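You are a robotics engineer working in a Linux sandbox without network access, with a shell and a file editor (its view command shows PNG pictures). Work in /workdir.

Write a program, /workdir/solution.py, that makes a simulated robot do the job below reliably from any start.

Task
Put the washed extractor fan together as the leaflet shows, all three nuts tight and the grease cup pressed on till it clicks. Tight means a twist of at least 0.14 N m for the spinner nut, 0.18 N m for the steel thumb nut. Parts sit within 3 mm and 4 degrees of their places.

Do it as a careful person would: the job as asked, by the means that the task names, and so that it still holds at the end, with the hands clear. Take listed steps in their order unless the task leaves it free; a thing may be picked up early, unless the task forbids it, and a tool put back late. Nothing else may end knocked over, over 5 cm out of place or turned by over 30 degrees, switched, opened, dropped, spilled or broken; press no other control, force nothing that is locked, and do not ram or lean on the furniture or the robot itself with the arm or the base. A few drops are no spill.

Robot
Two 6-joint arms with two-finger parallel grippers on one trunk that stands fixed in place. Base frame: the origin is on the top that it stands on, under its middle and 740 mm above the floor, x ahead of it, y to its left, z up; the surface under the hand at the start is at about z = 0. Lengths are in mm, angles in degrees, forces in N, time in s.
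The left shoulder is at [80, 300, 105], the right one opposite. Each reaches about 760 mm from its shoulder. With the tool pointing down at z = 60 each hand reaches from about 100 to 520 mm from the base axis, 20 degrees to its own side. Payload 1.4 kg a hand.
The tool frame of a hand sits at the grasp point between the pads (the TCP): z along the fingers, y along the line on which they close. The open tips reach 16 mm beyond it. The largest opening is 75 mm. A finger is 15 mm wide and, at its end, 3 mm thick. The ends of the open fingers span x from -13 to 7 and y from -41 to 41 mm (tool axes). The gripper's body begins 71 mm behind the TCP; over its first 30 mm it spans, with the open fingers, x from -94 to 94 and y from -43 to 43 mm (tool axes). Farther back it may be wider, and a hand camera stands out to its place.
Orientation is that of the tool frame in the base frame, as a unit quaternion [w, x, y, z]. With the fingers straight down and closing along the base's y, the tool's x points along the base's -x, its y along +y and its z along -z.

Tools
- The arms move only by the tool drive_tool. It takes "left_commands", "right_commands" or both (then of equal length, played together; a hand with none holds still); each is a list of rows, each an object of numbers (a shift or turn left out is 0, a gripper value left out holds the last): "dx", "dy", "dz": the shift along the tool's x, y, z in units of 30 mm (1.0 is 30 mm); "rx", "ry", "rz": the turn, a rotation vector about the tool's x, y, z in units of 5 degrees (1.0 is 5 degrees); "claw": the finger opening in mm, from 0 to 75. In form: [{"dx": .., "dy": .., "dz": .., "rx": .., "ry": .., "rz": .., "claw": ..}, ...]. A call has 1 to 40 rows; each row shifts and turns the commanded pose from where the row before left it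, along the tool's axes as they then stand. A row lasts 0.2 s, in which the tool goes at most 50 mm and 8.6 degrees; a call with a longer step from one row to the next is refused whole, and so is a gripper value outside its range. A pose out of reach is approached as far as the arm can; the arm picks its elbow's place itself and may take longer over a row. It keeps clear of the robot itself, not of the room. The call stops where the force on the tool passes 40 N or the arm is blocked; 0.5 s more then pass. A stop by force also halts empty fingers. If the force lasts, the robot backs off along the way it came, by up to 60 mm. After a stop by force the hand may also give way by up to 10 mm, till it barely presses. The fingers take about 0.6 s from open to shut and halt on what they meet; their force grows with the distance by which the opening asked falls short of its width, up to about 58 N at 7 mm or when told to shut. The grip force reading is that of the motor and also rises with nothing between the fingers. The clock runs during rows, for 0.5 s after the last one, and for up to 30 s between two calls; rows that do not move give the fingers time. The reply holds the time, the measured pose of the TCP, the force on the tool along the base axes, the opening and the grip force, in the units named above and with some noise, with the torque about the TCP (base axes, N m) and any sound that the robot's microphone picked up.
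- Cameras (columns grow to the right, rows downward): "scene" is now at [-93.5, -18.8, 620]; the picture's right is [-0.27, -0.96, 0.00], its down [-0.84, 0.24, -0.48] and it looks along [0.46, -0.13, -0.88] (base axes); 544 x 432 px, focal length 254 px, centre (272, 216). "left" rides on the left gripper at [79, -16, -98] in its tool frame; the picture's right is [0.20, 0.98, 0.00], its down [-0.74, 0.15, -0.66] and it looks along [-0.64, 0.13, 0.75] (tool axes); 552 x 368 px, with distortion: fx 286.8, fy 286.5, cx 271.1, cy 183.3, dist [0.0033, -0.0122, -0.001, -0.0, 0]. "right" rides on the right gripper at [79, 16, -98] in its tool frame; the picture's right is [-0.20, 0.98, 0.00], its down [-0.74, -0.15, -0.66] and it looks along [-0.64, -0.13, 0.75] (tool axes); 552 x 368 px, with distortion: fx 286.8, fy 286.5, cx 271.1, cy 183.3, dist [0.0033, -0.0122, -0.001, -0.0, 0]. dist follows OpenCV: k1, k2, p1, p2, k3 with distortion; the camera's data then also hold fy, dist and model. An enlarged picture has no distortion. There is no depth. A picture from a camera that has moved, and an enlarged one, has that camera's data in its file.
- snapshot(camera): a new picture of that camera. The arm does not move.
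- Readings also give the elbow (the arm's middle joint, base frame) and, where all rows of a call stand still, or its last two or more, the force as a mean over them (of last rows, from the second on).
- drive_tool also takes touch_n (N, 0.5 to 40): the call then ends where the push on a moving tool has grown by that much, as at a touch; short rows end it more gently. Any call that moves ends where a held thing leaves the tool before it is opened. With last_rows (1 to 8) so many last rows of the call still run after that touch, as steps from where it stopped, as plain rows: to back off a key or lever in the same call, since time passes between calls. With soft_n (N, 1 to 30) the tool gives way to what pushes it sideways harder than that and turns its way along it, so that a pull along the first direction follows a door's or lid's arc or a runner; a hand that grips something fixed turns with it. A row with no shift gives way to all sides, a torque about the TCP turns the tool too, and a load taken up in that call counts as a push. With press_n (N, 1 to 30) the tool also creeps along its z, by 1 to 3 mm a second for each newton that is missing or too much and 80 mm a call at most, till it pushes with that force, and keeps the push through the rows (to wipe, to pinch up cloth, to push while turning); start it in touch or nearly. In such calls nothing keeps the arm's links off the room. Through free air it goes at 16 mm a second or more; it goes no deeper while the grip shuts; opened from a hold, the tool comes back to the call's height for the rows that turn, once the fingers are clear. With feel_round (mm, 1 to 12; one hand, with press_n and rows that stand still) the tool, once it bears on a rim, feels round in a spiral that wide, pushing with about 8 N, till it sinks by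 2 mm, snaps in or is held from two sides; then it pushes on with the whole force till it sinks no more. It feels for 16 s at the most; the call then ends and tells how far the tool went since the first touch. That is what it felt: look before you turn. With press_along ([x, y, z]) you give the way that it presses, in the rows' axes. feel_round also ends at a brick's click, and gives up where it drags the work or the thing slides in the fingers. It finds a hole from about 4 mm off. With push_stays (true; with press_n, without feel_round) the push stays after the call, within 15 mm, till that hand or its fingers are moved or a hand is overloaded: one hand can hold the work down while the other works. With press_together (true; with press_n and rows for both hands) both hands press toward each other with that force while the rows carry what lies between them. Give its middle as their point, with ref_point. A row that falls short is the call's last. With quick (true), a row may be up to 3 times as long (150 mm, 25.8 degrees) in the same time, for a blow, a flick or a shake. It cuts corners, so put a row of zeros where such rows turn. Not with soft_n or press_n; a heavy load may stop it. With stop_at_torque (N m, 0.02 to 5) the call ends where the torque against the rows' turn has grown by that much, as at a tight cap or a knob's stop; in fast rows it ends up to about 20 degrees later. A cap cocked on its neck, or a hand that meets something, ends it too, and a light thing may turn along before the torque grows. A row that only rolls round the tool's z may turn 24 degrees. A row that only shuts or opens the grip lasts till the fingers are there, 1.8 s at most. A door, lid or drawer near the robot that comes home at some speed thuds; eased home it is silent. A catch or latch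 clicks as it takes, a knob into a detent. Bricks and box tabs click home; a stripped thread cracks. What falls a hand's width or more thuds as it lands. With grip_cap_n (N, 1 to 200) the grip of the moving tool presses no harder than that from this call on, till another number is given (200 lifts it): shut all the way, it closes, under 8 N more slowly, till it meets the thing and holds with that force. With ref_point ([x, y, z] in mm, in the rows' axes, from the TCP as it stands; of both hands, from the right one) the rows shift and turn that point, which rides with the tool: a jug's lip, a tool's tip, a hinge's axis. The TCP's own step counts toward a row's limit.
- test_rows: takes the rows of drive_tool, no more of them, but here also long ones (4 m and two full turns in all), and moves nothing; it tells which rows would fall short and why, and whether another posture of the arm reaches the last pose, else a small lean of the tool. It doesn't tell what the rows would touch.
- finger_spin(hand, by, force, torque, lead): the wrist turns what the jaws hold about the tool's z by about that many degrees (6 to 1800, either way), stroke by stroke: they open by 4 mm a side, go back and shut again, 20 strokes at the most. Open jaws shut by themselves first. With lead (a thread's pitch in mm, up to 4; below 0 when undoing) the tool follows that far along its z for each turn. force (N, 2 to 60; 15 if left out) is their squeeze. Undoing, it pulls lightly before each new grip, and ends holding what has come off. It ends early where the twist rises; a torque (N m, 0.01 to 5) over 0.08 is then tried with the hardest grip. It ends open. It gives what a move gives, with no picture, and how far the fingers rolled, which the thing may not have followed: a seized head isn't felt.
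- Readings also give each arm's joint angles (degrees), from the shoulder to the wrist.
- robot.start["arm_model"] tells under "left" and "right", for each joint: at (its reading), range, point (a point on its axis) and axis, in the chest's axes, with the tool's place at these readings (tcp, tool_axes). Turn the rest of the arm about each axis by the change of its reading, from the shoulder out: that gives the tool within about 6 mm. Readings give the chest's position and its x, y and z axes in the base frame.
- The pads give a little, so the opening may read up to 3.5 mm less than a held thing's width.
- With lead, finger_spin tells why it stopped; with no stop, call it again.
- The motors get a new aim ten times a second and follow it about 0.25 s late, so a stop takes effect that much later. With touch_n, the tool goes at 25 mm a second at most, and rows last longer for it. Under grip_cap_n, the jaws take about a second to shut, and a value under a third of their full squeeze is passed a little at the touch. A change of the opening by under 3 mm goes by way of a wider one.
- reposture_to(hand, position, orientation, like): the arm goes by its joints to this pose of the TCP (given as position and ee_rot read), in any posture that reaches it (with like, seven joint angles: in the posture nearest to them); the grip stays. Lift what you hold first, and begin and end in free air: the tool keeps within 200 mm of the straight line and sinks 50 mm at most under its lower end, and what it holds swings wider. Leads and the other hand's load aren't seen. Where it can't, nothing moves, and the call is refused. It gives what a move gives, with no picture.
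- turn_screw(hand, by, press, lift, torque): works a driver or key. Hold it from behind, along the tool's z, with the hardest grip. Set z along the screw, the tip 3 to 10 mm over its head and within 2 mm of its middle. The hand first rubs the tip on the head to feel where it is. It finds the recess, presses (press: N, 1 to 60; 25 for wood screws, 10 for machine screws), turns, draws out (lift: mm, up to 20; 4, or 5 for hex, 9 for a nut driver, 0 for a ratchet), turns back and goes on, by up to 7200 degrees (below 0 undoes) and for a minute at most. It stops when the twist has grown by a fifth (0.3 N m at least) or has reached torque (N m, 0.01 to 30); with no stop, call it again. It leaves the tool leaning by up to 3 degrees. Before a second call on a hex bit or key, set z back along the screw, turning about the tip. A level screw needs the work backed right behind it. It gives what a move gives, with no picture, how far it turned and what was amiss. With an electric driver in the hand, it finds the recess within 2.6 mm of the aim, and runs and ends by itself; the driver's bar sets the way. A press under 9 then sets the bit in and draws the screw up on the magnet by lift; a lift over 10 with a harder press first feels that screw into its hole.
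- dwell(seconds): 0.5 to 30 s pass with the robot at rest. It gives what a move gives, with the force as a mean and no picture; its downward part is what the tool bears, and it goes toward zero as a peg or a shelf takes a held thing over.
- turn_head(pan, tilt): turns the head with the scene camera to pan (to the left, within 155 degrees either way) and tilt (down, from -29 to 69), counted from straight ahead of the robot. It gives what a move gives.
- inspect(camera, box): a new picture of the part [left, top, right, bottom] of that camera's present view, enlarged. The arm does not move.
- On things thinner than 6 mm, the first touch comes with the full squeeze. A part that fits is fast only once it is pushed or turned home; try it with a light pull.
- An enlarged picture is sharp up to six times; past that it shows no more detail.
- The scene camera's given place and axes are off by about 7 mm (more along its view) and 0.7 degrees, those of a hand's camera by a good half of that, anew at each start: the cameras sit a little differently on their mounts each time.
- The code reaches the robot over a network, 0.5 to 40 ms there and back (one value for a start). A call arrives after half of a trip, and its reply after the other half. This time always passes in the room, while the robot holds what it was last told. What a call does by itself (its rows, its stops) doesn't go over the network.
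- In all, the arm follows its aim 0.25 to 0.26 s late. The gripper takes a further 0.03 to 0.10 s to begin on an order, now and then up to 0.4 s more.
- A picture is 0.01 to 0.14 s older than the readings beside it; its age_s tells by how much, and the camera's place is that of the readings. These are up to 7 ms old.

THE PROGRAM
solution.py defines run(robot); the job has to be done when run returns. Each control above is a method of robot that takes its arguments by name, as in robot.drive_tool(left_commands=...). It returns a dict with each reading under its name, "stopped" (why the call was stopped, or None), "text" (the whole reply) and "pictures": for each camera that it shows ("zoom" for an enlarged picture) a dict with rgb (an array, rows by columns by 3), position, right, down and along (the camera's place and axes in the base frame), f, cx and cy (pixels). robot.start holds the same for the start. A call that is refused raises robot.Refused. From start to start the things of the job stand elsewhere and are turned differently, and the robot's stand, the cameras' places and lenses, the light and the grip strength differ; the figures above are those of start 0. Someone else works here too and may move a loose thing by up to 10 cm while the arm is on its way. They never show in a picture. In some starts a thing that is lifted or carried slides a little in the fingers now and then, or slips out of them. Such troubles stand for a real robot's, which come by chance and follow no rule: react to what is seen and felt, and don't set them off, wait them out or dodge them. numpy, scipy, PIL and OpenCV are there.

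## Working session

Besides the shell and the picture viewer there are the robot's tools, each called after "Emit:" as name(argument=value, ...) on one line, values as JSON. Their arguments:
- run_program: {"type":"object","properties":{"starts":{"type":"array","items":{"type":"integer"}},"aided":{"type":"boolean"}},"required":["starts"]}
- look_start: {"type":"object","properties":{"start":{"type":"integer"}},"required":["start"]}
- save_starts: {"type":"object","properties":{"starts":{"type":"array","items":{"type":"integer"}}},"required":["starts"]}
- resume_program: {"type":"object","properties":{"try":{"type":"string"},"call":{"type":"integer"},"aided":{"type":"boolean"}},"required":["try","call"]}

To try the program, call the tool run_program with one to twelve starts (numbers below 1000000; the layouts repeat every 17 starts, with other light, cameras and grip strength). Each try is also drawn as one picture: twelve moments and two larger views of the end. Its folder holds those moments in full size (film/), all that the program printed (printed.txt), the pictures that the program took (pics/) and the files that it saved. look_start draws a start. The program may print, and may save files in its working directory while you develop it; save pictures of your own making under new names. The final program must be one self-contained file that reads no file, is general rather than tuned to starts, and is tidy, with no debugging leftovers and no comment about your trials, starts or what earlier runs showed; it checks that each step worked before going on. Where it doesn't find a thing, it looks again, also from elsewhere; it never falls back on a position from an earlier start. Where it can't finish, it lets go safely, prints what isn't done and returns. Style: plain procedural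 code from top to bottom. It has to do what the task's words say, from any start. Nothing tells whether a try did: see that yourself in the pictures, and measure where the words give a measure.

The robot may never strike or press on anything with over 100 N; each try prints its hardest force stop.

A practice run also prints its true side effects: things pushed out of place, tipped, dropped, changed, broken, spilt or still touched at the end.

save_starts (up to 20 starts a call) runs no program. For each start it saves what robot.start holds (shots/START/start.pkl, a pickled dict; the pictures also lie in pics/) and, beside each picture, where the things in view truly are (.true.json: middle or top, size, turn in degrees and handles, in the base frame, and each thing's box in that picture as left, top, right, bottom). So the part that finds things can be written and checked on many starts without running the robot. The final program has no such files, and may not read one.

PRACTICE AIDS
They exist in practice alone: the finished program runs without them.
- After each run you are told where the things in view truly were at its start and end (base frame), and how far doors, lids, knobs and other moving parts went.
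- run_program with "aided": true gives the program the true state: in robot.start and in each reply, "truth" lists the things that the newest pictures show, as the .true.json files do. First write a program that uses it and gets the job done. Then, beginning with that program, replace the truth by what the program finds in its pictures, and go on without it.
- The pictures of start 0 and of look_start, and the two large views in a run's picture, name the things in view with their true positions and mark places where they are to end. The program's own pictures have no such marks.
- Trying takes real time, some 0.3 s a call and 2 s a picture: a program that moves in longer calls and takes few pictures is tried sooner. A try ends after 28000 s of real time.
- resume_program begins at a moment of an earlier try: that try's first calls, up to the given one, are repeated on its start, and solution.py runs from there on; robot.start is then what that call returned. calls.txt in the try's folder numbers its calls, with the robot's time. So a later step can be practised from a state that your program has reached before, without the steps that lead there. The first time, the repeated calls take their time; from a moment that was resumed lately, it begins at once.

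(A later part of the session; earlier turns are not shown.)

```bash
cd /workdir/src; cat 40_motion.py
```

```text
# ---------------------------------------------------------------- moving the arms

STIFFNESS = np.array([80.0, 80.0, 80.0, 10.0, 10.0, 10.0])  # N m a radian
SWIVEL_PLAY = 0.14
WEIGHT = {'spacer': 0.05, 'wheel': 1.0, 'spinner': 0.15, 'cowl': 1.0, 'guard': 1.0, 'thumb': 0.35, 'cup': 0.2}  # N
PARKED = {hand: np.array([0.0, -40.0, 95.0, 50.0, 0.0, -100.0 * side]) for hand, side in SIDE.items()}
STRETCHED = {hand: np.array([0.0, 15.0, 45.0, 45.0, 0.0, -100.0 * side]) for hand, side in SIDE.items()}
READY = np.array([0.0, -25.0, 85.0, 72.0, 0.0, 0.0])


def take_readings(reply):
    S['read'] = reply
    for hand, side in SIDE.items():
        j = reply[hand + '_joint angles']
        q = np.array([-side * j[0], j[1], j[3], j[4], side * (j[5] - 90), side * j[6]])
        tcp = forward(hand, q)[:3, 3]
        J = np.stack([(forward(hand, q + 0.1 * e)[:3, 3] - tcp) * 10 for e in np.eye(6)], 1)
        q = q + J.T @ np.linalg.solve(J @ J.T + 12 * np.eye(3), reply[hand + '_position'] - tcp)
        turned = q[0] - S['q'].get(hand, q)[0]
        S['play'][hand] = float(np.clip(S['play'].get(hand, 0) - turned, -SWIVEL_PLAY, SWIVEL_PLAY))
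        S['q'][hand] = q


def act(name, **arguments):
    try:
        reply = getattr(S['robot'], name)(**arguments)
    except S['robot'].Refused as refusal:
        raise RuntimeError('%s was refused: %s' % (name, refusal))
    if 'left_position' in reply:
        take_readings(reply)
    for sound in re.findall('click|snap|pop', reply['text'].partition('heard')[2]):
        S['clicked'] = sound != 'pop' and (S['clicked'] or 'cup' in S['held'].values())
    dbg_call(name, arguments, reply)  #DBG
    return reply


def opening(hand):
    return S['read'][hand + '_grip_width']


def strain(hand, q, point, force, twist=0.0):
    """How far the aim must lie from the joints q for an upward force at a point of the tool and a twist about the upright."""
    T = forward(hand, q)
    moves = [forward(hand, q + 0.1 * e) @ inv(T) for e in np.eye(6)]
    work = [force * (apply(M @ T, point) - apply(T, point))[2] / 1000 + twist * M[1, 0] for M in moves]
    return np.degrees(np.array(work) / np.radians(0.1) / STIFFNESS)


def dead_band(hand):
    """By how much friction keeps each joint short of its aim."""
    reach = norm((S['read'][hand + '_position'] - arm_base(hand))[:2])
    return np.array([0.25, 0.11 + reach / 740, 0.45, 0.4, 0.36, 0.33])


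def sag(hand, q):
    name = S['held'][hand]
    return strain(hand, q, middle(name, S['grip'][hand]), WEIGHT[kind(name)]) if name else np.zeros(6)


def aim_of(hand):
    """The joints as commanded; at the start and after a call that was cut short they are set anew."""
    if S['aim'][hand] is None:
        q, side = S['q'][hand] + sag(hand, S['q'][hand]), SIDE[hand]
        T, like = forward(hand, q), [-side * q[0], q[1], 0, q[2], q[3], 90 + side * q[4], side * q[5]]
        try:
            act('reposture_to', hand=hand, position=T[:3, 3].tolist(), like=[float(v) for v in like],
                orientation=np.roll(Rotation.from_matrix(T[:3, :3]).as_quat(), 1).tolist())
        except RuntimeError:
            q = S['q'][hand]
        S['aim'][hand] = q
    return S['aim'][hand]


def lead_of(hand):
    """By how much the joints' aim pulls against their friction."""
    return aim_of(hand) - S['q'][hand] - sag(hand, S['q'][hand])


def row_between(A, B):
    D = inv(A) @ B
    return dict(zip(('dx', 'dy', 'dz', 'rx', 'ry', 'rz'), np.r_[D[:3, 3] / 30, turn_of(D) / 5].tolist()))


def drive(hand, aims, pace=30.0, spin=7.5, claw=None, rest=0, **options):
    """Commands these joints one after another, at most pace mm and spin degrees a row.

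    False where turning a nut was cut short; any other stop is an error."""
    corners = [aim_of(hand)] + list(aims)
    way = corners[:1]
    for a, b in zip(corners, corners[1:]):
        way += list(np.linspace(a, b, int(abs(b - a).max() / 4) + 2)[1:])
    poses = [forward(hand, q) for q in way]
    clock = np.cumsum([0] + [max(norm(B[:3, 3] - A[:3, 3]) / pace, norm(turn_of(inv(A) @ B)) / spin, 1e-6)
                             for A, B in zip(poses, poses[1:])])
    poses = [forward(hand, [np.interp(t, clock, joint) for joint in np.transpose(way)])
             for t in np.linspace(0, clock[-1], int(clock[-1]) + 2)]
    rows = [row_between(A, B) if aims else {} for A, B in zip(poses, poses[1:])] + [{} for _ in range(rest)]
    if claw is not None:
        rows[0]['claw'] = float(np.clip(claw, 0, 75))
    if spin > 8.5:
        options['quick'] = True
    for first in range(0, len(rows), 40):
        S['aim'][hand] = None
        reply = act('drive_tool', **{hand + '_commands': rows[first:first + 40]}, **options)
        if 'stop_at_torque' in options and any(word in (reply['stopped'] or '') for word in ('torque', 'held thing')):
            return False
        if reply['stopped']:
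            raise RuntimeError(reply['stopped'])
        if 'out of reach' in reply['text']:
            raise RuntimeError('the %s arm fell short' % hand)
    S['aim'][hand] = way[-1]
    return True


def follow(hand, way, pace=30.0, push=0.0, **options):
    """Takes the joints along a way, each aimed a little ahead against its friction, pushing down by so many N."""
    band = dead_band(hand)
    aims, lead, last = [], np.clip(lead_of(hand), -band, band), S['q'][hand]
    for q in way:
        lead = np.clip(lead + 4 * (q - last), -0.85 * band, 0.85 * band)
        aims.append(q + lead + sag(hand, q) + (strain(hand, q, FINGER_TIP, -push) if push else 0))
        last = q
    return drive(hand, aims, pace, **options)


def straight(hand, A, B):
    count = int(max(norm(B[:3, 3] - A[:3, 3]) / 4, norm(turn_of(inv(A) @ B)) / 5)) + 1
    return [joints_for(hand, blend(A, B, (k + 1) / count)) for k in range(count)]


def glide(hand, T, pace=10.0, **options):
    return follow(hand, straight(hand, tool_now(hand), T), pace, **options)


def lean_on(hand, lead, **options):
    """Aims the joints so far from where they are."""
    aim_of(hand)
    drive(hand, [S['q'][hand] + sag(hand, S['q'][hand]) + lead], **options)


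def settle(hand, T, points=(FINGER_TIP,), within=0.6, tries=12):
    """Corrects the aim till these points of the tool are where pose T has them.

    The last bit is left to the shoulder, for the height, and to the wrist, which have the finest steps."""
    where = lambda pose_: apply(pose_, points) * [1, 1, 0.4]
    for count in range(tries):
        q, now = joints_now(hand), tool_now(hand)
        miss, askew = where(T) - where(now), norm(turn_of(inv(now) @ T)) > 1.0 + 0.08 * count
        if norm(miss).max() < within * (1 + count / 20) and not askew:
            break
        lack = joints_for(hand, T) - q
        if askew or norm(miss).max() > 3.5:
            lack *= abs(lack) > 0.12
        else:
            J = np.stack([(where(true_tool(hand, q + e)) - where(now)).ravel() for e in np.diag([0, 1, 0, 1, 1, 1])], 1)
            lack = np.linalg.solve(J.T @ J + 0.3 * np.eye(6), J.T @ miss.ravel())
            lack *= abs(lack) * abs(J).max(0) > 0.35 * within
        way, lead = np.sign(lack), lead_of(hand)
        lean_on(hand, np.clip(np.where(way, way * np.maximum(way * lead, 0.6 * dead_band(hand)) + 0.85 * lack, 0.3 * lead), -3, 3))
    dbg('   settle', count, miss.ravel() / np.tile([1, 1, 0.4], len(points)))  #DBG


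def dip(hand, depth):
    """Lowers the hand by the shoulder alone, which at the studs' height moves it straight down."""
    reach = norm((S['read'][hand + '_position'] - arm_base(hand))[:2]) - 20
    lean_on(hand, np.eye(6)[1] * (dead_band(hand) + np.degrees(depth / reach)), pace=2.5)


def set_claw(hand, width, force=200):
    drive(hand, [], claw=width, rest=1, grip_cap_n=force)


def park(hand):
    if not S['parked'][hand]:
        follow(hand, route(hand, READY) + [PARKED[hand]], 40)
        S['parked'][hand] = True


def wake(hand):
    park(OTHER[hand])
    if S['parked'][hand]:
        S['parked'][hand] = False
        follow(hand, [READY], 40, spin=12)


# ---------------------------------------------------------------- keeping clear of things

HAND_BODY = np.vstack([grid(np.linspace(-94, 94, 11), np.linspace(-43, 43, 5), (-71,)),
                       grid((-94, -45, 0, 50, 104), (-48, 0, 48), (-100, -135)), grid((-85, 0), (-40, 40), (-180, -230))])
# the open hand as the robot keeps it off itself: x, y, z, radius, and how far y follows the opening
HAND_BALLS = np.vstack([np.linspace(a, b, 5) * [1, side, 1, 1, side] for side in (1, -1) for a, b in (
    ((-3, 35, 8, 21, 0.5), (-3, 55, -66, 21, 0.5)), ((-81, 44, -64, 33, 0), (-16, 34, -46, 33, 0.15)))] + [(85, 0, -105, 32, 0)])


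def finger_points(width):
    slices = np.array(FINGER_SLICES, float)[::-1]
    points = []
    for z in (16, 8, -2, -11, -25, -40, -58):
        x0, x1, thick = (np.interp(z, slices[:, 3], slices[:, i]) for i in range(3))
        points += [(x, side * (width / 2 + y), z) for x in np.linspace(x0, x1, 2 + int((x1 - x0) / 14))
                   for y in (0, thick) for side in (1, -1)]
    return np.array(points)


def tube_gap(points, inner, outer, foot, top, x=0.0, y=0.0):
    radius = np.hypot(points[:, 0] - x, points[:, 1] - y)
    side, over = np.maximum(radius - outer, inner - radius), np.maximum(points[:, 2] - top, foot - points[:, 2])
    return np.hypot(np.maximum(side, 0), np.maximum(over, 0)) + np.minimum(np.maximum(side, over), 0)


def box_gap(points, low, high):
    out = np.maximum(np.array(low) - points, points - np.array(high))
    return norm(np.maximum(out, 0)) + np.minimum(out.max(1), 0)


def gap(points, skip=(), ground=True):
    """The least distance from these points to the things, the robot's feet, the table and the bounds of the work place."""
    gaps = [tube_gap(points, -9, 24, 0, 700), tube_gap(points, -9, 50, 0, 25)]
    gaps += [tube_gap(points - arm_base(hand), -9, 55, 0, 145) for hand in SIDE]
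    on_board = apply(inv(S['board']), points)
    gaps.append(-box_gap(on_board, (-600, -700, -900), (380, 690, 900)))
    if ground:
        gaps += [points[:, 2], box_gap(on_board, (-160, -450, -50), (160, 450, BOARD_TOP))]
    for name, T in S['at'].items():
        if name in skip:
            continue
        local = apply(inv(T), points)
        if name == 'leaflet':
            gaps.append(box_gap(local, (-210, -10, -400), (210, 300, 0)))
            continue
        if name == 'plate' and ground:
            gaps.append(box_gap(local, (-115, -100, 0), (115, 100, 12)))
        if norm(local[:, :2]).min() < shape_of(name)['radius'] + 60:
            gaps += [tube_gap(local, a, b, foot, top, x, y) for x, y, a, b, foot, top in cover(name)['veils']]
    return float(min(g.min() for g in gaps))


def self_gap(hand, q, width=None):
    """How far the hand is from where the arm would halt to keep off the trunk and the arms' feet and upper arms."""
    shoulder, elbow, wrist, _, tool = links(hand, q)
    arm = np.vstack([np.linspace(elbow[:3, 3], wrist[:3, 3], 6), np.linspace(wrist[:3, 3], apply(tool, [-44, 0, -90]), 4)])
    shut = 75 - (opening(hand) if width is None else width)
    points, gaps = apply(tool, HAND_BALLS[:, :3] - HAND_BALLS[:, 4:] * [0, shut, 0]), [norm(arm[:, :2]).min() - 72]
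    own, other = arm_base(hand), arm_base(OTHER[hand])
    for a, b, radius in ((own + [18, -80, 43], own + [18, 80, 43], 15), (shoulder[:3, 3], apply(shoulder, [-62, 0, UPPER_ARM]), 35),
                         (other + [18, -80, 43], other + [18, 80, 43], 19), (other + [20, 0, 60], other + [0, 0, 130], 45),
                         (0 * UP, 700 * UP, 15), (0 * UP, 36 * UP, 40)):
        along = np.clip((points - a) @ (b - a) / norm(b - a) ** 2, 0, 1)
        gaps.append((norm(points - a - along[:, None] * (b - a)) - HAND_BALLS[:, 3] - radius).min())
    return min(gaps)


def carried_points(hand, width=None):
    points = [HAND_BODY, finger_points(opening(hand) if width is None else width)]
    if S['held'][hand]:
        points.append(apply(S['grip'][hand], hull(S['held'][hand])))
    return np.vstack(points)


def raised(hand, T, rise):
    """The pose T lifted, leaning outward as far as the wrist needs for it, and drawn outward as far as the upper arm does."""
    outward, room = rz(heading(T[:3, 3] - arm_base(hand))), self_gap(hand, joints_for(hand, T))
    for least, away, lean in itertools.product((min(room - 1, 9), min(room - 4, 2)), range(0, int(rise) + 1, 8), range(0, 61, 3)):
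        lifted = pose(outward @ ry(-lean) @ outward.T @ T[:3, :3], T[:3, 3] + outward @ [away, 0, rise])
        q = joints_for(hand, lifted)
        if leeway(q) > 1.5 and self_gap(hand, q) > least:
            return lifted
    raise RuntimeError('the %s hand cannot rise here' % hand)


def lift(hand, rise, pace=6.0):
    T = tool_now(hand)
    follow(hand, [joints_for(hand, raised(hand, T, z)) for z in np.linspace(0, rise, int(rise / 5) + 2)[1:]], pace)


def ladder(hand, q, room):
    """The joints q, and those of ever higher poses over them, as far as there is room."""
    rungs = [q]
    for rise in (20, 40, 80, 120, 160, 200, 240, 280):
        try:
            T = raised(hand, true_tool(hand, q), rise)
        except RuntimeError:
            break
        if T[2, 3] > 380 or room(joints_for(hand, T)) < min(room(q) - 3, 8):
            break
        rungs.append(joints_for(hand, T))
    return rungs


def route(hand, goal):
    """The lowest way of the joints to goal on which the hand and its load keep clear of everything, if need be with a detour."""
    start, points = S['q'][hand], carried_points(hand)
    room = lambda q: min(gap(apply(true_tool(hand, q), points)), self_gap(hand, q) + 3)
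    up, down, at_ends = ladder(hand, start, room), ladder(hand, goal, room), min(room(start), room(goal))
    heights = sorted(itertools.product(range(len(up)), range(len(down))), key=sum)
    detours = [0] * len(heights) + list(S['chance'].normal(0, [6, 8, 14, 10, 5, 25], (400, 6)))
    best = (-1e9, None)
    for (i, j), detour in zip(itertools.cycle(heights), detours):
        via = (up[i] + down[j]) / 2 + detour
        if np.any(detour) and leeway(via) < 3:
            continue
        way = np.vstack([np.linspace(end, via, int(abs((end - via) / [2, 2, 2, 2, 5, 5]).max()) + 2) for end in (up[i], down[j])])
        least = 1e9
        for q in S['chance'].permutation(way):
            least = min(least, room(q))
            if least <= best[0]:
                break
        if least > best[0]:
            best = (least, up[1:i + 1] + [via] + down[j::-1])
        if best[0] > 16 or ((len(way) < 11 or np.any(detour)) and best[0] > min(at_ends - 2, 11)):
            return best[1]
    if best[0] < 6:
        raise RuntimeError('no clear way for the %s arm' % hand)
    return best[1]


def travel(hand, goal):
    """Takes the arm through free air to the joints goal."""
    wake(hand)
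    follow(hand, route(hand, goal), 25.0 if S['held'][hand] else 40.0)


def hover(hand, T, rise, claw=None):
    """Takes the hand, opened so wide, to so far over pose T."""
    if claw is not None:
        set_claw(hand, claw)
    travel(hand, joints_for(hand, raised(hand, T, rise)))
```

```bash
cd /workdir/src; cat 70_handle.py 80_fit.py
```

```text
# ---------------------------------------------------------------- picking up and putting down

# how high the fingertips are on a part, and how wide it is there
GRASPS = {'spacer': (2.0, 24), 'wheel': (21.0, 40), 'spinner': (3.5, 30), 'cowl': (68.0, 3),
          'guard': (7.0, 44), 'thumb': (4.0, 26), 'cup': (14.0, 54)}
SEATS = {'spacer': shift(z=36), 'wheel': shift(z=46), 'spinner': shift(z=78), 'cowl': shift(z=12), 'guard': shift(z=102),
         'thumb 1': shift(STUD_X, 0, 107), 'thumb 2': shift(-STUD_X, 0, 107), 'cup': shift(z=107)}
# how far over its seat a part first meets what it goes on
ENTRY = {'spacer': 54, 'wheel': 44, 'spinner': 12, 'cowl': 86, 'guard': 18, 'thumb': 13, 'cup': 15}
# how far over its seat it comes to rest by itself
STOP = {'spinner': 6.5, 'thumb': 7.0, 'cup': 2.5}
LEANS = (10, 15, 5, 20, 25, 0, 30)


def seat_of(name):
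    return S['at']['plate'] @ SEATS[name]


def grasp_of(name, lean, side=1):
    """The pose of a part in the frame of the tool that holds it, leaning against its axis by so much."""
    if abs(lean) > 45:
        return shift(z=11) @ inv(pose(ry(-lean) @ DOWN, [0, 0, shape_of(name)['height'] / 2 + 2 * (kind(name) == 'thumb')]))
    height = GRASPS[kind(name)][0] + 6.3 * abs(np.sin(np.radians(lean)))
    return shift(*FINGER_TIP) @ inv(pose(ry(-lean) @ DOWN, [0, side * 80 * (name == 'cowl'), height]))


def sides_of(name):
    return (1, -1) if name == 'cowl' else (1,)


def wide_for(name, spare):
    return min(75.0, GRASPS[kind(name)][1] + 2 * spare)


def failures(hand, T, turn=360.0):
    """How often this hand has failed to pick something up at about this place, turned by at most so much from pose T."""
    return sum(who == hand and norm(T[:2, 3] - F[:2, 3]) < 90 and norm(turn_of(inv(F) @ T)) < turn for who, F in S['failed grasps'])


def ease(hand, T, name, spare, rise):
    """How well the open hand can be at pose T, and so far above it; below zero it cannot."""
    q, width = joints_for(hand, T), wide_for(name, spare)
    high = q if leeway(q) < 2.5 else joints_for(hand, shift(z=rise) @ T)
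    reach = min(leeway(q), leeway(high))
    if reach < 2.5:
        return reach - 100
    fingers = apply(T, finger_points(width))
    room = min(gap(fingers + 8 * UP, skip=[name], ground=False) - 2, gap(apply(T, HAND_BODY), skip=[name]) - 6,
               (min(self_gap(hand, q, width), self_gap(hand, high, width)) - 6) / 2)
    if room < 0 or gap(fingers, skip=[name]) < -0.5:
        return min(room, 0) - 1
    return (1 + min(reach, 10) / 10 + min(room, 8) / 6 - abs(q[5]) / 300 - abs(q[4]) / 200) * 0.7 ** failures(hand, T, 18)


def best_turn(hand, name, place, grip, turns, spare, rise, shown=0.0):
    """Of the tool poses that hold a part at place, turned about its axis, the easiest, and how easy it is.

    shown is the worth of a view between the fingers for the scene camera."""
    def worth(T):
        easy = ease(hand, T, name, spare, rise)
        across = abs(unit((S['scene'] - T)[:2, 3]) @ T[:2, 1])
        return easy * (1 - shown * np.clip(across / 0.4 - 1, 0, 1))

    tools = [place @ pose(rz(turn)) @ inv(grip) for turn in turns]
    return max(((worth(T), T) for T in tools), key=lambda option: option[0])


def best_offer(hand, name, grip):
    turns = (0, 180) if name == 'guard' else range(0, 360, 10)
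    return best_turn(hand, name, seat_of(name), grip, turns, 5, ENTRY[kind(name)] + 10, 0.15 * (kind(name) in SMALL))


def plan_grasp(hand, name, place):
    """How easy it is to take a part at this place so that the hand can also fit it, and the tool pose for that."""
    best = (0, None)
    for rank, lean in enumerate(LEANS):
        for side, spin in itertools.product(sides_of(name), range(0, 180, 10) if name == 'guard' else (0,)):
            grip = grasp_of(name, lean, side) @ pose(rz(spin))
            putting = best_offer(hand, name, grip)[0] * 0.96 ** rank
            if putting > best[0]:
                taking, T = best_turn(hand, name, place, grip, (0, 180) if name == 'guard' else range(0, 360, 10), 9, 12)
                best = max(best, (min(taking * 1.2 * 0.96 ** rank, putting), T), key=lambda option: option[0])
    return best


def sight(hand, name, reach):
    """Finds a resting part anew with the hand's camera."""
    T = S['at'][name]
    picture = photo(hand, apply(T, hull(name)), reach + 6)
    fit = match(picture, name, middle(name, T), reach, T, S['scene view'].get(name))
    dbg('sight', name, fit, dbg_truth(name)); dbg_show('sight' + name, picture, name, fit[3])  #DBG
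    if fit[0] < 0.58 or fit[1] < 0.25:
        S['not there'].append(S['at'].pop(name)[:3, 3])
        raise RuntimeError('the %s is not where it was' % name)
    S['at'][name], S['hand view'][name] = fit[3], picture
    return fit[3]


def grips(hand, name):
    """Whether the shut fingers stand as far apart as they do on this part."""
    return opening(hand) > 1 and abs(opening(hand) + 1.2 - GRASPS[kind(name)][1]) < 4


def check_hold(hand):
    """Measures how the part sits in the fingers, in which it may have slid or swung."""
    name, pad, eye = S['held'][hand], shift(z=10), inv(S['mount'][hand])
    if not grips(hand, name):
        raise RuntimeError('the %s has left the fingers' % name)
    shape, old = shape_of(name), S['grip'][hand]
    picture = photo(hand, apply(tool_now(hand) @ old, hull(name)), 14)
    moved = lambda x: pad @ step(x) @ inv(pad) @ old
    slips = [np.array([x, 0, z, 0, pitch, 0.0]) for x, z, pitch in grid(range(-9, 10, 3), range(-3, 13, 3), range(-24, 25, 4))]
    slips.sort(key=lambda x: -slide(picture, shape, eye @ moved(x), 0, blur=5).max())
    fits = []
    for slip in [np.zeros(6)] + slips[:3]:
        x, marks = align([(picture, shape, lambda x: eye @ moved(slip + x))], [2, 0.5, 2, 4 if name == 'cowl' else 1.5, 3, 2], 3, rounds=9)
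        fits.append((marks[0][2] * (1 if slip.any() else 1.15), marks[0][0], slip + x))
    _, found, slip = max(fits, key=lambda fit: fit[0])
    dbg('hold', name, slip, found, [f[0] for f in fits], opening(hand), dbg_truth(name)); dbg_show('hold' + name, picture, name, tool_now(hand) @ moved(slip))  #DBG
    if found < 0.5:
        raise RuntimeError('the %s is not held as it should be' % name)
    S['grip'][hand] = moved(slip)


def pick(hand, name, tool):
    """Takes hold of a part with the tool at about this pose, and lifts it."""
    planned = S['at'][name]
    S['failed grasps'].append((hand, tool))
    depth = apply(planned, hull(name))[:, 2].max() - apply(tool, FINGER_TIP)[2]
    hover(hand, tool, depth + 35, wide_for(name, 9))
    for rise, reach in ((depth + 6, 18), (3, 5)):
        seen = sight(hand, name, reach)
        if tilt_of(seen, planned[:3, 2]) > 14:
            raise RuntimeError('the %s lies otherwise than it seemed' % name)
        spin = wrap(heading((inv(planned) @ seen)[:3, 0]), 180) if name == 'guard' else 0
        upright = np.eye(3) if kind(name) in SMALL and tilt_of(seen) < 8 else swing(planned[:3, 2], seen[:3, 2])
        goal = pose(upright @ rz(spin), middle(name, seen)) @ shift(*-middle(name, planned)) @ tool
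        glide(hand, raised(hand, goal, rise), 10 if reach > 5 else 6)
    settle(hand, goal, within=0.8)
    dbg('grasp', name, apply(inv(goal) @ tool_now(hand), FINGER_TIP) - FINGER_TIP, S['read'][hand + '_wrist_force'], S['q'][hand])  #DBG
    set_claw(hand, 0)
    if not grips(hand, name):
        raise RuntimeError('the fingers missed the %s' % name)
    grip = inv(tool_now(hand)) @ S['at'].pop(name)
    del S['hand view'][name]
    between = middle(name, inv(tool) @ planned)[1] - middle(name, grip)[1]
    S['held'][hand], S['grip'][hand] = name, shift(y=between) @ grip
    lift(hand, 22)
    check_hold(hand)
    S['failed grasps'].pop()


def let_go(hand, place):
    """Opens the fingers, leaves the part at place and draws the hand up clear of it."""
    name, T = S['held'][hand], tool_now(hand)
    S['held'][hand], S['at'][name] = None, place
    lean_on(hand, 0)
    set_claw(hand, wide_for(name, 6))
    lift(hand, max(apply(place, hull(name))[:, 2].max() - apply(T, FINGER_TIP)[2], 0) + 16)


def lower_till_it_rests(hand, T, spare=6.0):
    """Lowers the tool to pose T and on till the part is borne; gives how far over T it has ended."""
    glide(hand, shift(z=2) @ T, 5)
    for depth in np.arange(1.5, spare + 1, 2.5):
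        glide(hand, shift(z=-depth) @ T, 2)
        over = (apply(tool_now(hand), FINGER_TIP) - apply(T, FINGER_TIP))[2]
        if over + depth > 1.8:
            break
    return over


def room_for(name, points):
    plate = box_gap(apply(inv(S['at']['plate']), points), (-115, -100, -20), (115, 100, 20)).min()
    return min(gap(points + 5 * UP, skip=[name], ground=False), plate)


def free_spots(name, hand, near):
    """Places on flat ground in the hand's reach where a part would stand clear, the handiest first."""
    radius, spots = 85 if name == 'guard' else shape_of(name)['radius'], []
    rim = np.vstack([ring(r, 0, 20) for r in np.linspace(0, radius, 2 + int(radius / 25))])
    fitter = arm_base(nearest_hands(seat_of(name)[:3, 3])[0])
    for point in grid(np.arange(60, 500, 20), np.arange(-560, 561, 20), (0,)):
        beyond = abs(apply(inv(S['board']), point)[:2]) - [160, 450]
        point[2] = BOARD_TOP * (beyond[0] < 0)
        flat = beyond[1] < -25 and (beyond[0] < -25 or radius + 12 < beyond[0] < 110)
        if flat and 150 < norm(point - arm_base(hand)) < 540 + 60 * (name == 'cowl'):
            room = min(room_for(name, rim + point), 45)
            if room > 10:
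                spots.append((abs(norm(point - fitter) - 300) + 0.3 * norm(point - near) - 3 * room, point))
    return [point for _, point in sorted(spots, key=lambda spot: spot[0])]


def landings(hand, name, grip, spots):
    """Tool poses that set a part, so held, down on these spots as upright as the wrist can get it."""
    lean = np.degrees(np.arctan2(grip[0, 2], -grip[2, 2]))
    up = ry(-np.clip(lean, -34, 36)) @ -UP if abs(lean) > 36 else grip[:3, 2]
    low = (apply(grip, hull(name)) @ up).min()
    centre = middle(name, grip)
    sole = pose(swing(UP, up), centre + up * (low - centre @ up))
    for spot in spots:
        turns = [turn for turn in range(0, 360, 10) if name != 'guard'
                 or room_for(name, apply(pose(rz(turn), spot) @ inv(sole) @ grip, hull(name))) > 8]
        easy, tool = best_turn(hand, name, shift(*spot), sole, turns, 6, 25) if turns else (0, None)
        if easy > 0:
            yield tool


def move_nearer(name, least):
    """Sets a part that lies awkwardly on a better spot, if a grasp of more than the least ease can do that."""
    place, fitters = S['at'][name], nearest_hands(seat_of(name)[:3, 3])
    tilt = tilt_of(place)
    grasps = []
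    for hand, lean, side in itertools.product(fitters, range(-180, 180, 5), sides_of(name)):
        for higher in (0, 2.5, 5)[:1 if tilt < 15 else 3] if abs(abs(lean) - tilt) < 42 else ():
            easy, T = best_turn(hand, name, shift(z=higher) @ place, grasp_of(name, lean, side), range(0, 360, 10), 9, 12)
            if easy > least:
                awkward = max(abs(lean - 5) - 20, 0) / 8 + higher / 4 + failures(hand, place) / 2
                grasps.append((easy + (hand == fitters[0]) - awkward, hand, T))
                break
    spots = {hand: free_spots(name, hand, place[:3, 3])[:60] for hand in fitters}
    for _, hand, T in sorted(grasps, key=lambda option: -option[0])[:12]:
        for tool in itertools.islice(landings(hand, name, inv(T) @ place, spots[hand]), 12):
            landed = tool @ inv(T) @ place
            if tilt_of(landed) > 15 or plan_grasp(fitters[0], name, landed)[0] > least:
                dbg('move', name, hand, inv(T) @ place, landed)  #DBG
                pick(hand, name, T)
                put_down(hand, sorted(spots[hand], key=lambda spot: norm(spot - middle(name, landed))))
                return True
    return False


def put_down(hand, spots):
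    """Puts the held part down on the first of these spots that will do."""
    name = S['held'][hand]
    tool = next(landings(hand, name, S['grip'][hand], spots), None)
    if tool is None:
        raise RuntimeError('there is no place to put the %s down' % name)
    hover(hand, tool, 22)
    over = lower_till_it_rests(hand, tool, 9)
    dbg('put down', name, over, tool @ S['grip'][hand])  #DBG
    let_go(hand, tool @ S['grip'][hand])


# ---------------------------------------------------------------- fitting the parts

NUTS = ('spinner', 'thumb')
PITCH = 1.0
LIGHT_GRIP = 28  # N
TIGHT = 0.42  # N m, well over what the nuts must have, since the joints' friction shows in the reading


def on_seat(hand, name):
    """The pose of a part, held or not, in the frame of its seat."""
    return inv(seat_of(name)) @ (tool_now(hand) @ S['grip'][hand] if S['held'][hand] == name else S['at'][name])


def measure(hand, name, reach=3.0):
    """Fits the tool, and a part that is held over the plate or sits on it, to the views of two cameras."""
    if follow_plate() > 5:
        raise RuntimeError('the plate has moved')
    held, plate, tool, pad = S['held'][hand] == name, S['at']['plate'], tool_now(hand), shift(z=10)
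    part = seat_of(name) @ on_seat(hand, name)
    near = np.vstack([apply(part, hull(name)), apply(seat_of(name) @ shift(z=max(0, ENTRY[kind(name)] - 20)), hull(name))])
    pictures = [photo(hand, near, 12), photo(hand, apply(plate, hull('plate')), 10), photo('scene', near, 30)]
    tool_at = lambda x: tool @ step(x[:6])
    part_at = lambda x: tool_at(x) @ pad @ step(x[6:]) @ inv(tool @ pad) @ part if held else part @ step(x[6:])
    layers, others = [], []
    for p in pictures:
        eye = (lambda x: inv(S['scene'])) if p['camera'] == 'scene' else (lambda x: inv(tool_at(x) @ S['mount'][hand]))
        layers += [(p, shape_of(name), lambda x, eye=eye: eye(x) @ part_at(x)), (p, SHAPES['plate'], lambda x, eye=eye: eye(x) @ plate)]
        others += scenery(p, ['plate', name])
    spread = [1.5, 0.5, 1.5, 2, 3, 2] if held else [1.5, 1.5, 3, 2, 2, 2]
    x, marks = align(layers + others, [1.2, 1.2, 1.2, 0.25, 0.25, 0.25, *spread], reach, rounds=9)
    dbg('measure', name, x, [m[:2] for m in marks[:6]]); dbg_draw('measure' + name, layers + others, x)  #DBG
    if sum(found * share for found, share, _ in marks[0:6:2]) <= 0.5 * sum(share for _, share, _ in marks[0:6:2]):
        raise RuntimeError('the %s is not where it should be' % name)
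    S['errors'][hand][6:9] += apply(tool_at(x), FINGER_TIP) - apply(tool, FINGER_TIP)
    if held:
        S['grip'][hand] = inv(tool_now(hand)) @ part_at(x)
    else:
        S['at'][name] = part_at(x)
    dbg_state(hand, name)  #DBG


def offer(hand, name):
    """Brings the held part over its seat; gives the pose, in the plate's frame, in which it is to go on."""
    for _ in range(2):
        easy, tool = best_offer(hand, name, S['grip'][hand])
        if easy < 0:
            raise RuntimeError('the %s cannot be fitted as it is held' % name)
        before = S['grip'][hand]
        hover(hand, tool, ENTRY[kind(name)] + 24)
        check_hold(hand)
        if norm(turn_of(inv(before) @ S['grip'][hand])) < 3:
            break
    return inv(S['at']['plate']) @ tool @ before


def put_on(hand, name):
    """Lines the held part up over its seat and lowers it as far as it goes by itself."""
    entry, stop, seat = ENTRY[kind(name)], STOP.get(kind(name), 0.0), offer(hand, name)
    over = lambda rise, x=0, y=0: S['at']['plate'] @ shift(x, y, rise) @ seat @ inv(S['grip'][hand])
    holes = lambda: apply(S['grip'][hand], [(x, 0, 0) for x in POSTS] if name == 'guard' else [(0, 0, 0)])
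    height = lambda: on_seat(hand, name)[2, 3]
    glide(hand, over(entry + 10), 6)
    measure(hand, name, 5)
    if name == 'cowl':
        settle(hand, over(entry + 8), holes(), 2)
        glide(hand, over(16), 5)
        entry = 5
    for x, y, _ in [(0, 0, 0), (0, 0, 0), *ring(1.3, 0, 5)]:
        glide(hand, over(entry + 5), 4)
        settle(hand, over(entry + 4), holes(), 1.2)
        measure(hand, name)
        settle(hand, over(entry + 2.2, x, y), holes(), 0.45)
        dbg_state(hand, name)  #DBG
        dip(hand, height() - max(entry - 5, stop))
        dbg_state(hand, name)  #DBG
        glide(hand, over(max(entry - 8, stop - 1)), 2)
        dbg_state(hand, name)  #DBG
        if height() < max(entry - 8, stop) + 3.5:
            lower_till_it_rests(hand, over(stop), 4)
            dbg_state(hand, name)  #DBG
            if height() < stop + 2:
                return
    raise RuntimeError('the %s does not go on' % name)


def nut_hold(name, grip, turn, rise):
    return seat_of(name) @ pose(rz(turn), (0, 0, rise)) @ inv(grip)


def widest_stroke(name, rise):
    """The hand and hold that can turn a nut farthest, and the turns at which that stroke begins and ends."""
    best = (0,)
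    for rank, hand in enumerate(nearest_hands(seat_of(name)[:3, 3])):
        for lean in range(0, 36, 5):
            grip = shift(z=1) @ grasp_of(name, lean)
            good = [ease(hand, nut_hold(name, grip, turn, 0), name, 6, rise) > 0 for turn in range(0, 360, 5)]
            for first in range(72):
                count = next((k for k in range(41) if not good[(first + k) % 72]), 41)
                if count > 6 and count * (1 - lean / 120) * 0.8 ** rank > best[0]:
                    best = (count * (1 - lean / 120) * 0.8 ** rank, hand, grip, 5 * (first + count - 1), 5 * first)
    if not best[0]:
        raise RuntimeError('there is no room to turn the %s' % name)
    return best[1:]


def twist_of(hand):
    return S['read'][hand + '_wrist_torque'][2]


def swing_round(hand, name, T, turn, rise=0.0, **options):
    """Carries the tool from pose T round a nut's axis."""
    seat = seat_of(name)
    way = [joints_for(hand, seat @ pose(rz(t * turn), (0, 0, t * rise)) @ inv(seat) @ T)
           for t in np.linspace(0, 1, int(abs(turn) / 5) + 2)[1:]]
    return follow(hand, way, **options)


def tighten(hand, name, room):
    """Turns the gripped nut on by small steps; True once it bears the full twist, or nearly that while the fingers slip round it."""
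    first, turn, twists = tool_now(hand), 0.0, [0.15] * 12
    while turn < room and max(twists[-5:]) > 0.1:
        turn += float(np.clip((TIGHT + 0.15 - twists[-1]) / 0.16, 0.7, 3.5))
        if not follow(hand, [joints_for(hand, seat_of(name) @ pose(rz(-turn)) @ inv(seat_of(name)) @ first)], rest=3, stop_at_torque=1.0):
            break
        twists.append(twist_of(hand))
        dbg('   tighten', turn, 0, twist_of(hand), S['read'][hand + '_wrist_force'], opening(hand), S['read'][hand + '_grasp_force'], dbg_nut(hand, name))  #DBG
        if min(twists[-2:]) > TIGHT or np.mean(twists[-12:]) > 0.75 * TIGHT:
            return True
    return False


def screw_down(name):
    """Turns a nut that sits on its thread down, stroke by stroke with a light grip, and tightens it."""
    hand, grip, start, end = widest_stroke(name, STOP[kind(name)] + 1)
    dbg('strokes', hand, start, end, tilt_of(grip, -UP))  #DBG
    half_way = (start + end) / 2
    turn_now = lambda: half_way + wrap(heading((inv(seat_of(name)) @ tool_now(hand) @ grip)[:3, 0]) - half_way)
    hover(hand, nut_hold(name, grip, half_way, 0), 34, wide_for(name, 8))
    measure(hand, name, 5)
    rise = float(np.clip(on_seat(hand, name)[2, 3], 0, STOP[kind(name)] + 1))
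    glide(hand, nut_hold(name, grip, half_way, rise), 5)
    stiff, drift = False, np.zeros(3)
    for stroke in range(int((rise / PITCH + 2) * 360 / (start - end)) + 3):
        goal = nut_hold(name, grip, start, rise)
        swing_back = [joints_for(hand, shift(*-drift * t) @ nut_hold(name, grip, turn_now() * (1 - t) + start * t, rise + 8 * t * (1 - t)))
                      for t in np.linspace(0, 1, 30)[1:]]
        follow(hand, swing_back, spin=16)
        drift = np.clip(drift + 0.6 * (apply(tool_now(hand), FINGER_TIP) - apply(goal, FINGER_TIP)), -4, 4)
        settle(hand, goal, within=1.2, tries=3)
        set_claw(hand, 0, 200 if stiff else LIGHT_GRIP)
        if not grips(hand, name):
            raise RuntimeError('the fingers missed the %s' % name)
        tight = stiff and tighten(hand, name, start - end)
        if not tight:
            if stiff:
                set_claw(hand, 0, LIGHT_GRIP)
            before = turn_now()
            sink = min(PITCH * (before - end) / 360, rise)
            ran = swing_round(hand, name, tool_now(hand), end - before, -sink, spin=10, push=1.5 if stroke < 3 else 0.5, stop_at_torque=0.12)
            stiff, rise = not ran or twist_of(hand) > 0.17, max(rise - PITCH * (before - turn_now()) / 360, 0)
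        dbg('stroke', stroke, rise, turn_now(), stiff, apply(inv(nut_hold(name, grip, turn_now(), rise) @ grip) @ tool_now(hand) @ grip, [0, 0, 0]), S['read'][hand + '_wrist_force'], twist_of(hand), opening(hand), drift, dbg_nut(hand, name))  #DBG
        lean_on(hand, 0, stop_at_torque=5)
        set_claw(hand, wide_for(name, 7))
        if tight:
            S['at'][name] = seat_of(name)
            lift(hand, 28)
            return hand
    raise RuntimeError('the %s does not get tight' % name)


def press_home(hand):
    """Presses the held cup down, harder and harder, till it clicks."""
    for force in range(6, 37, 3):
        if S['clicked']:
            return
        lean_on(hand, strain(hand, S['q'][hand], middle('cup', S['grip'][hand]), -force), pace=4, rest=2)
        dbg('press', force); dbg_state(hand, 'cup')  #DBG
    if not S['clicked']:
        raise RuntimeError('the cup does not click')


def sits(hand, name, rise=0.0):
    """Whether a part is seen on its seat, or at most so far over it."""
    measure(hand, name, 5)
    T = on_seat(hand, name)
    return norm([T[0, 3], T[1, 3], max(T[2, 3] - rise, 0)]) < 2.5 and tilt_of(T) < 3.5 + rise / 2


def fetch(name):
    """Gets a part into a hand that can fit it and gives that hand, or None if the part has slid into its place already."""
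    for count in range(6):
        place, plans = locate(name), [(0, None, None)]
        for rank, hand in enumerate(nearest_hands(seat_of(name)[:3, 3])):
            if tilt_of(place) < 15 and plans[-1][0] < 2.4:
                easy, tool = plan_grasp(hand, name, place)
                plans.append((easy * 0.85 ** (rank + failures(hand, place)), hand, tool))
        easy, hand, tool = max(plans, key=lambda plan: plan[0])
        dbg('plan', name, hand, easy, tool)  #DBG
        if hand and name != 'cup' and norm(on_seat(hand, name)[:3, 3]) < 15:
            hover(hand, tool, 45, wide_for(name, 9))
            if sits(hand, name, STOP.get(kind(name), 0.0)):
                return None
        elif easy < (1.9 if count < 2 else 0.01) and move_nearer(name, 1.3 * easy):
            continue
        if not hand:
            break
        pick(hand, name, tool)
        return hand
    raise RuntimeError('no hand can take the %s' % name)


def fit(name):
    """Puts a part in its place and makes it fast."""
    if name not in S['fitted']:
        hand = next((hand for hand in SIDE if S['held'][hand] == name), None) or fetch(name)
        dbg_save('fetched ' + name)  #DBG
        if hand:
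            put_on(hand, name)
            dbg_save('on ' + name)  #DBG
            if name == 'cup':
                press_home(hand)
            let_go(hand, tool_now(hand) @ S['grip'][hand])
            if not (S['clicked'] if name == 'cup' else sits(hand, name, STOP.get(kind(name), 0.0))):
                raise RuntimeError('the %s does not sit right' % name)
        S['fitted'].append(name)
        dbg_save('placed ' + name)  #DBG
    if kind(name) in NUTS and not sits(screw_down(name), name):
        raise RuntimeError('the %s is tight but not down' % name)
    dbg_save('done ' + name)  #DBG
```

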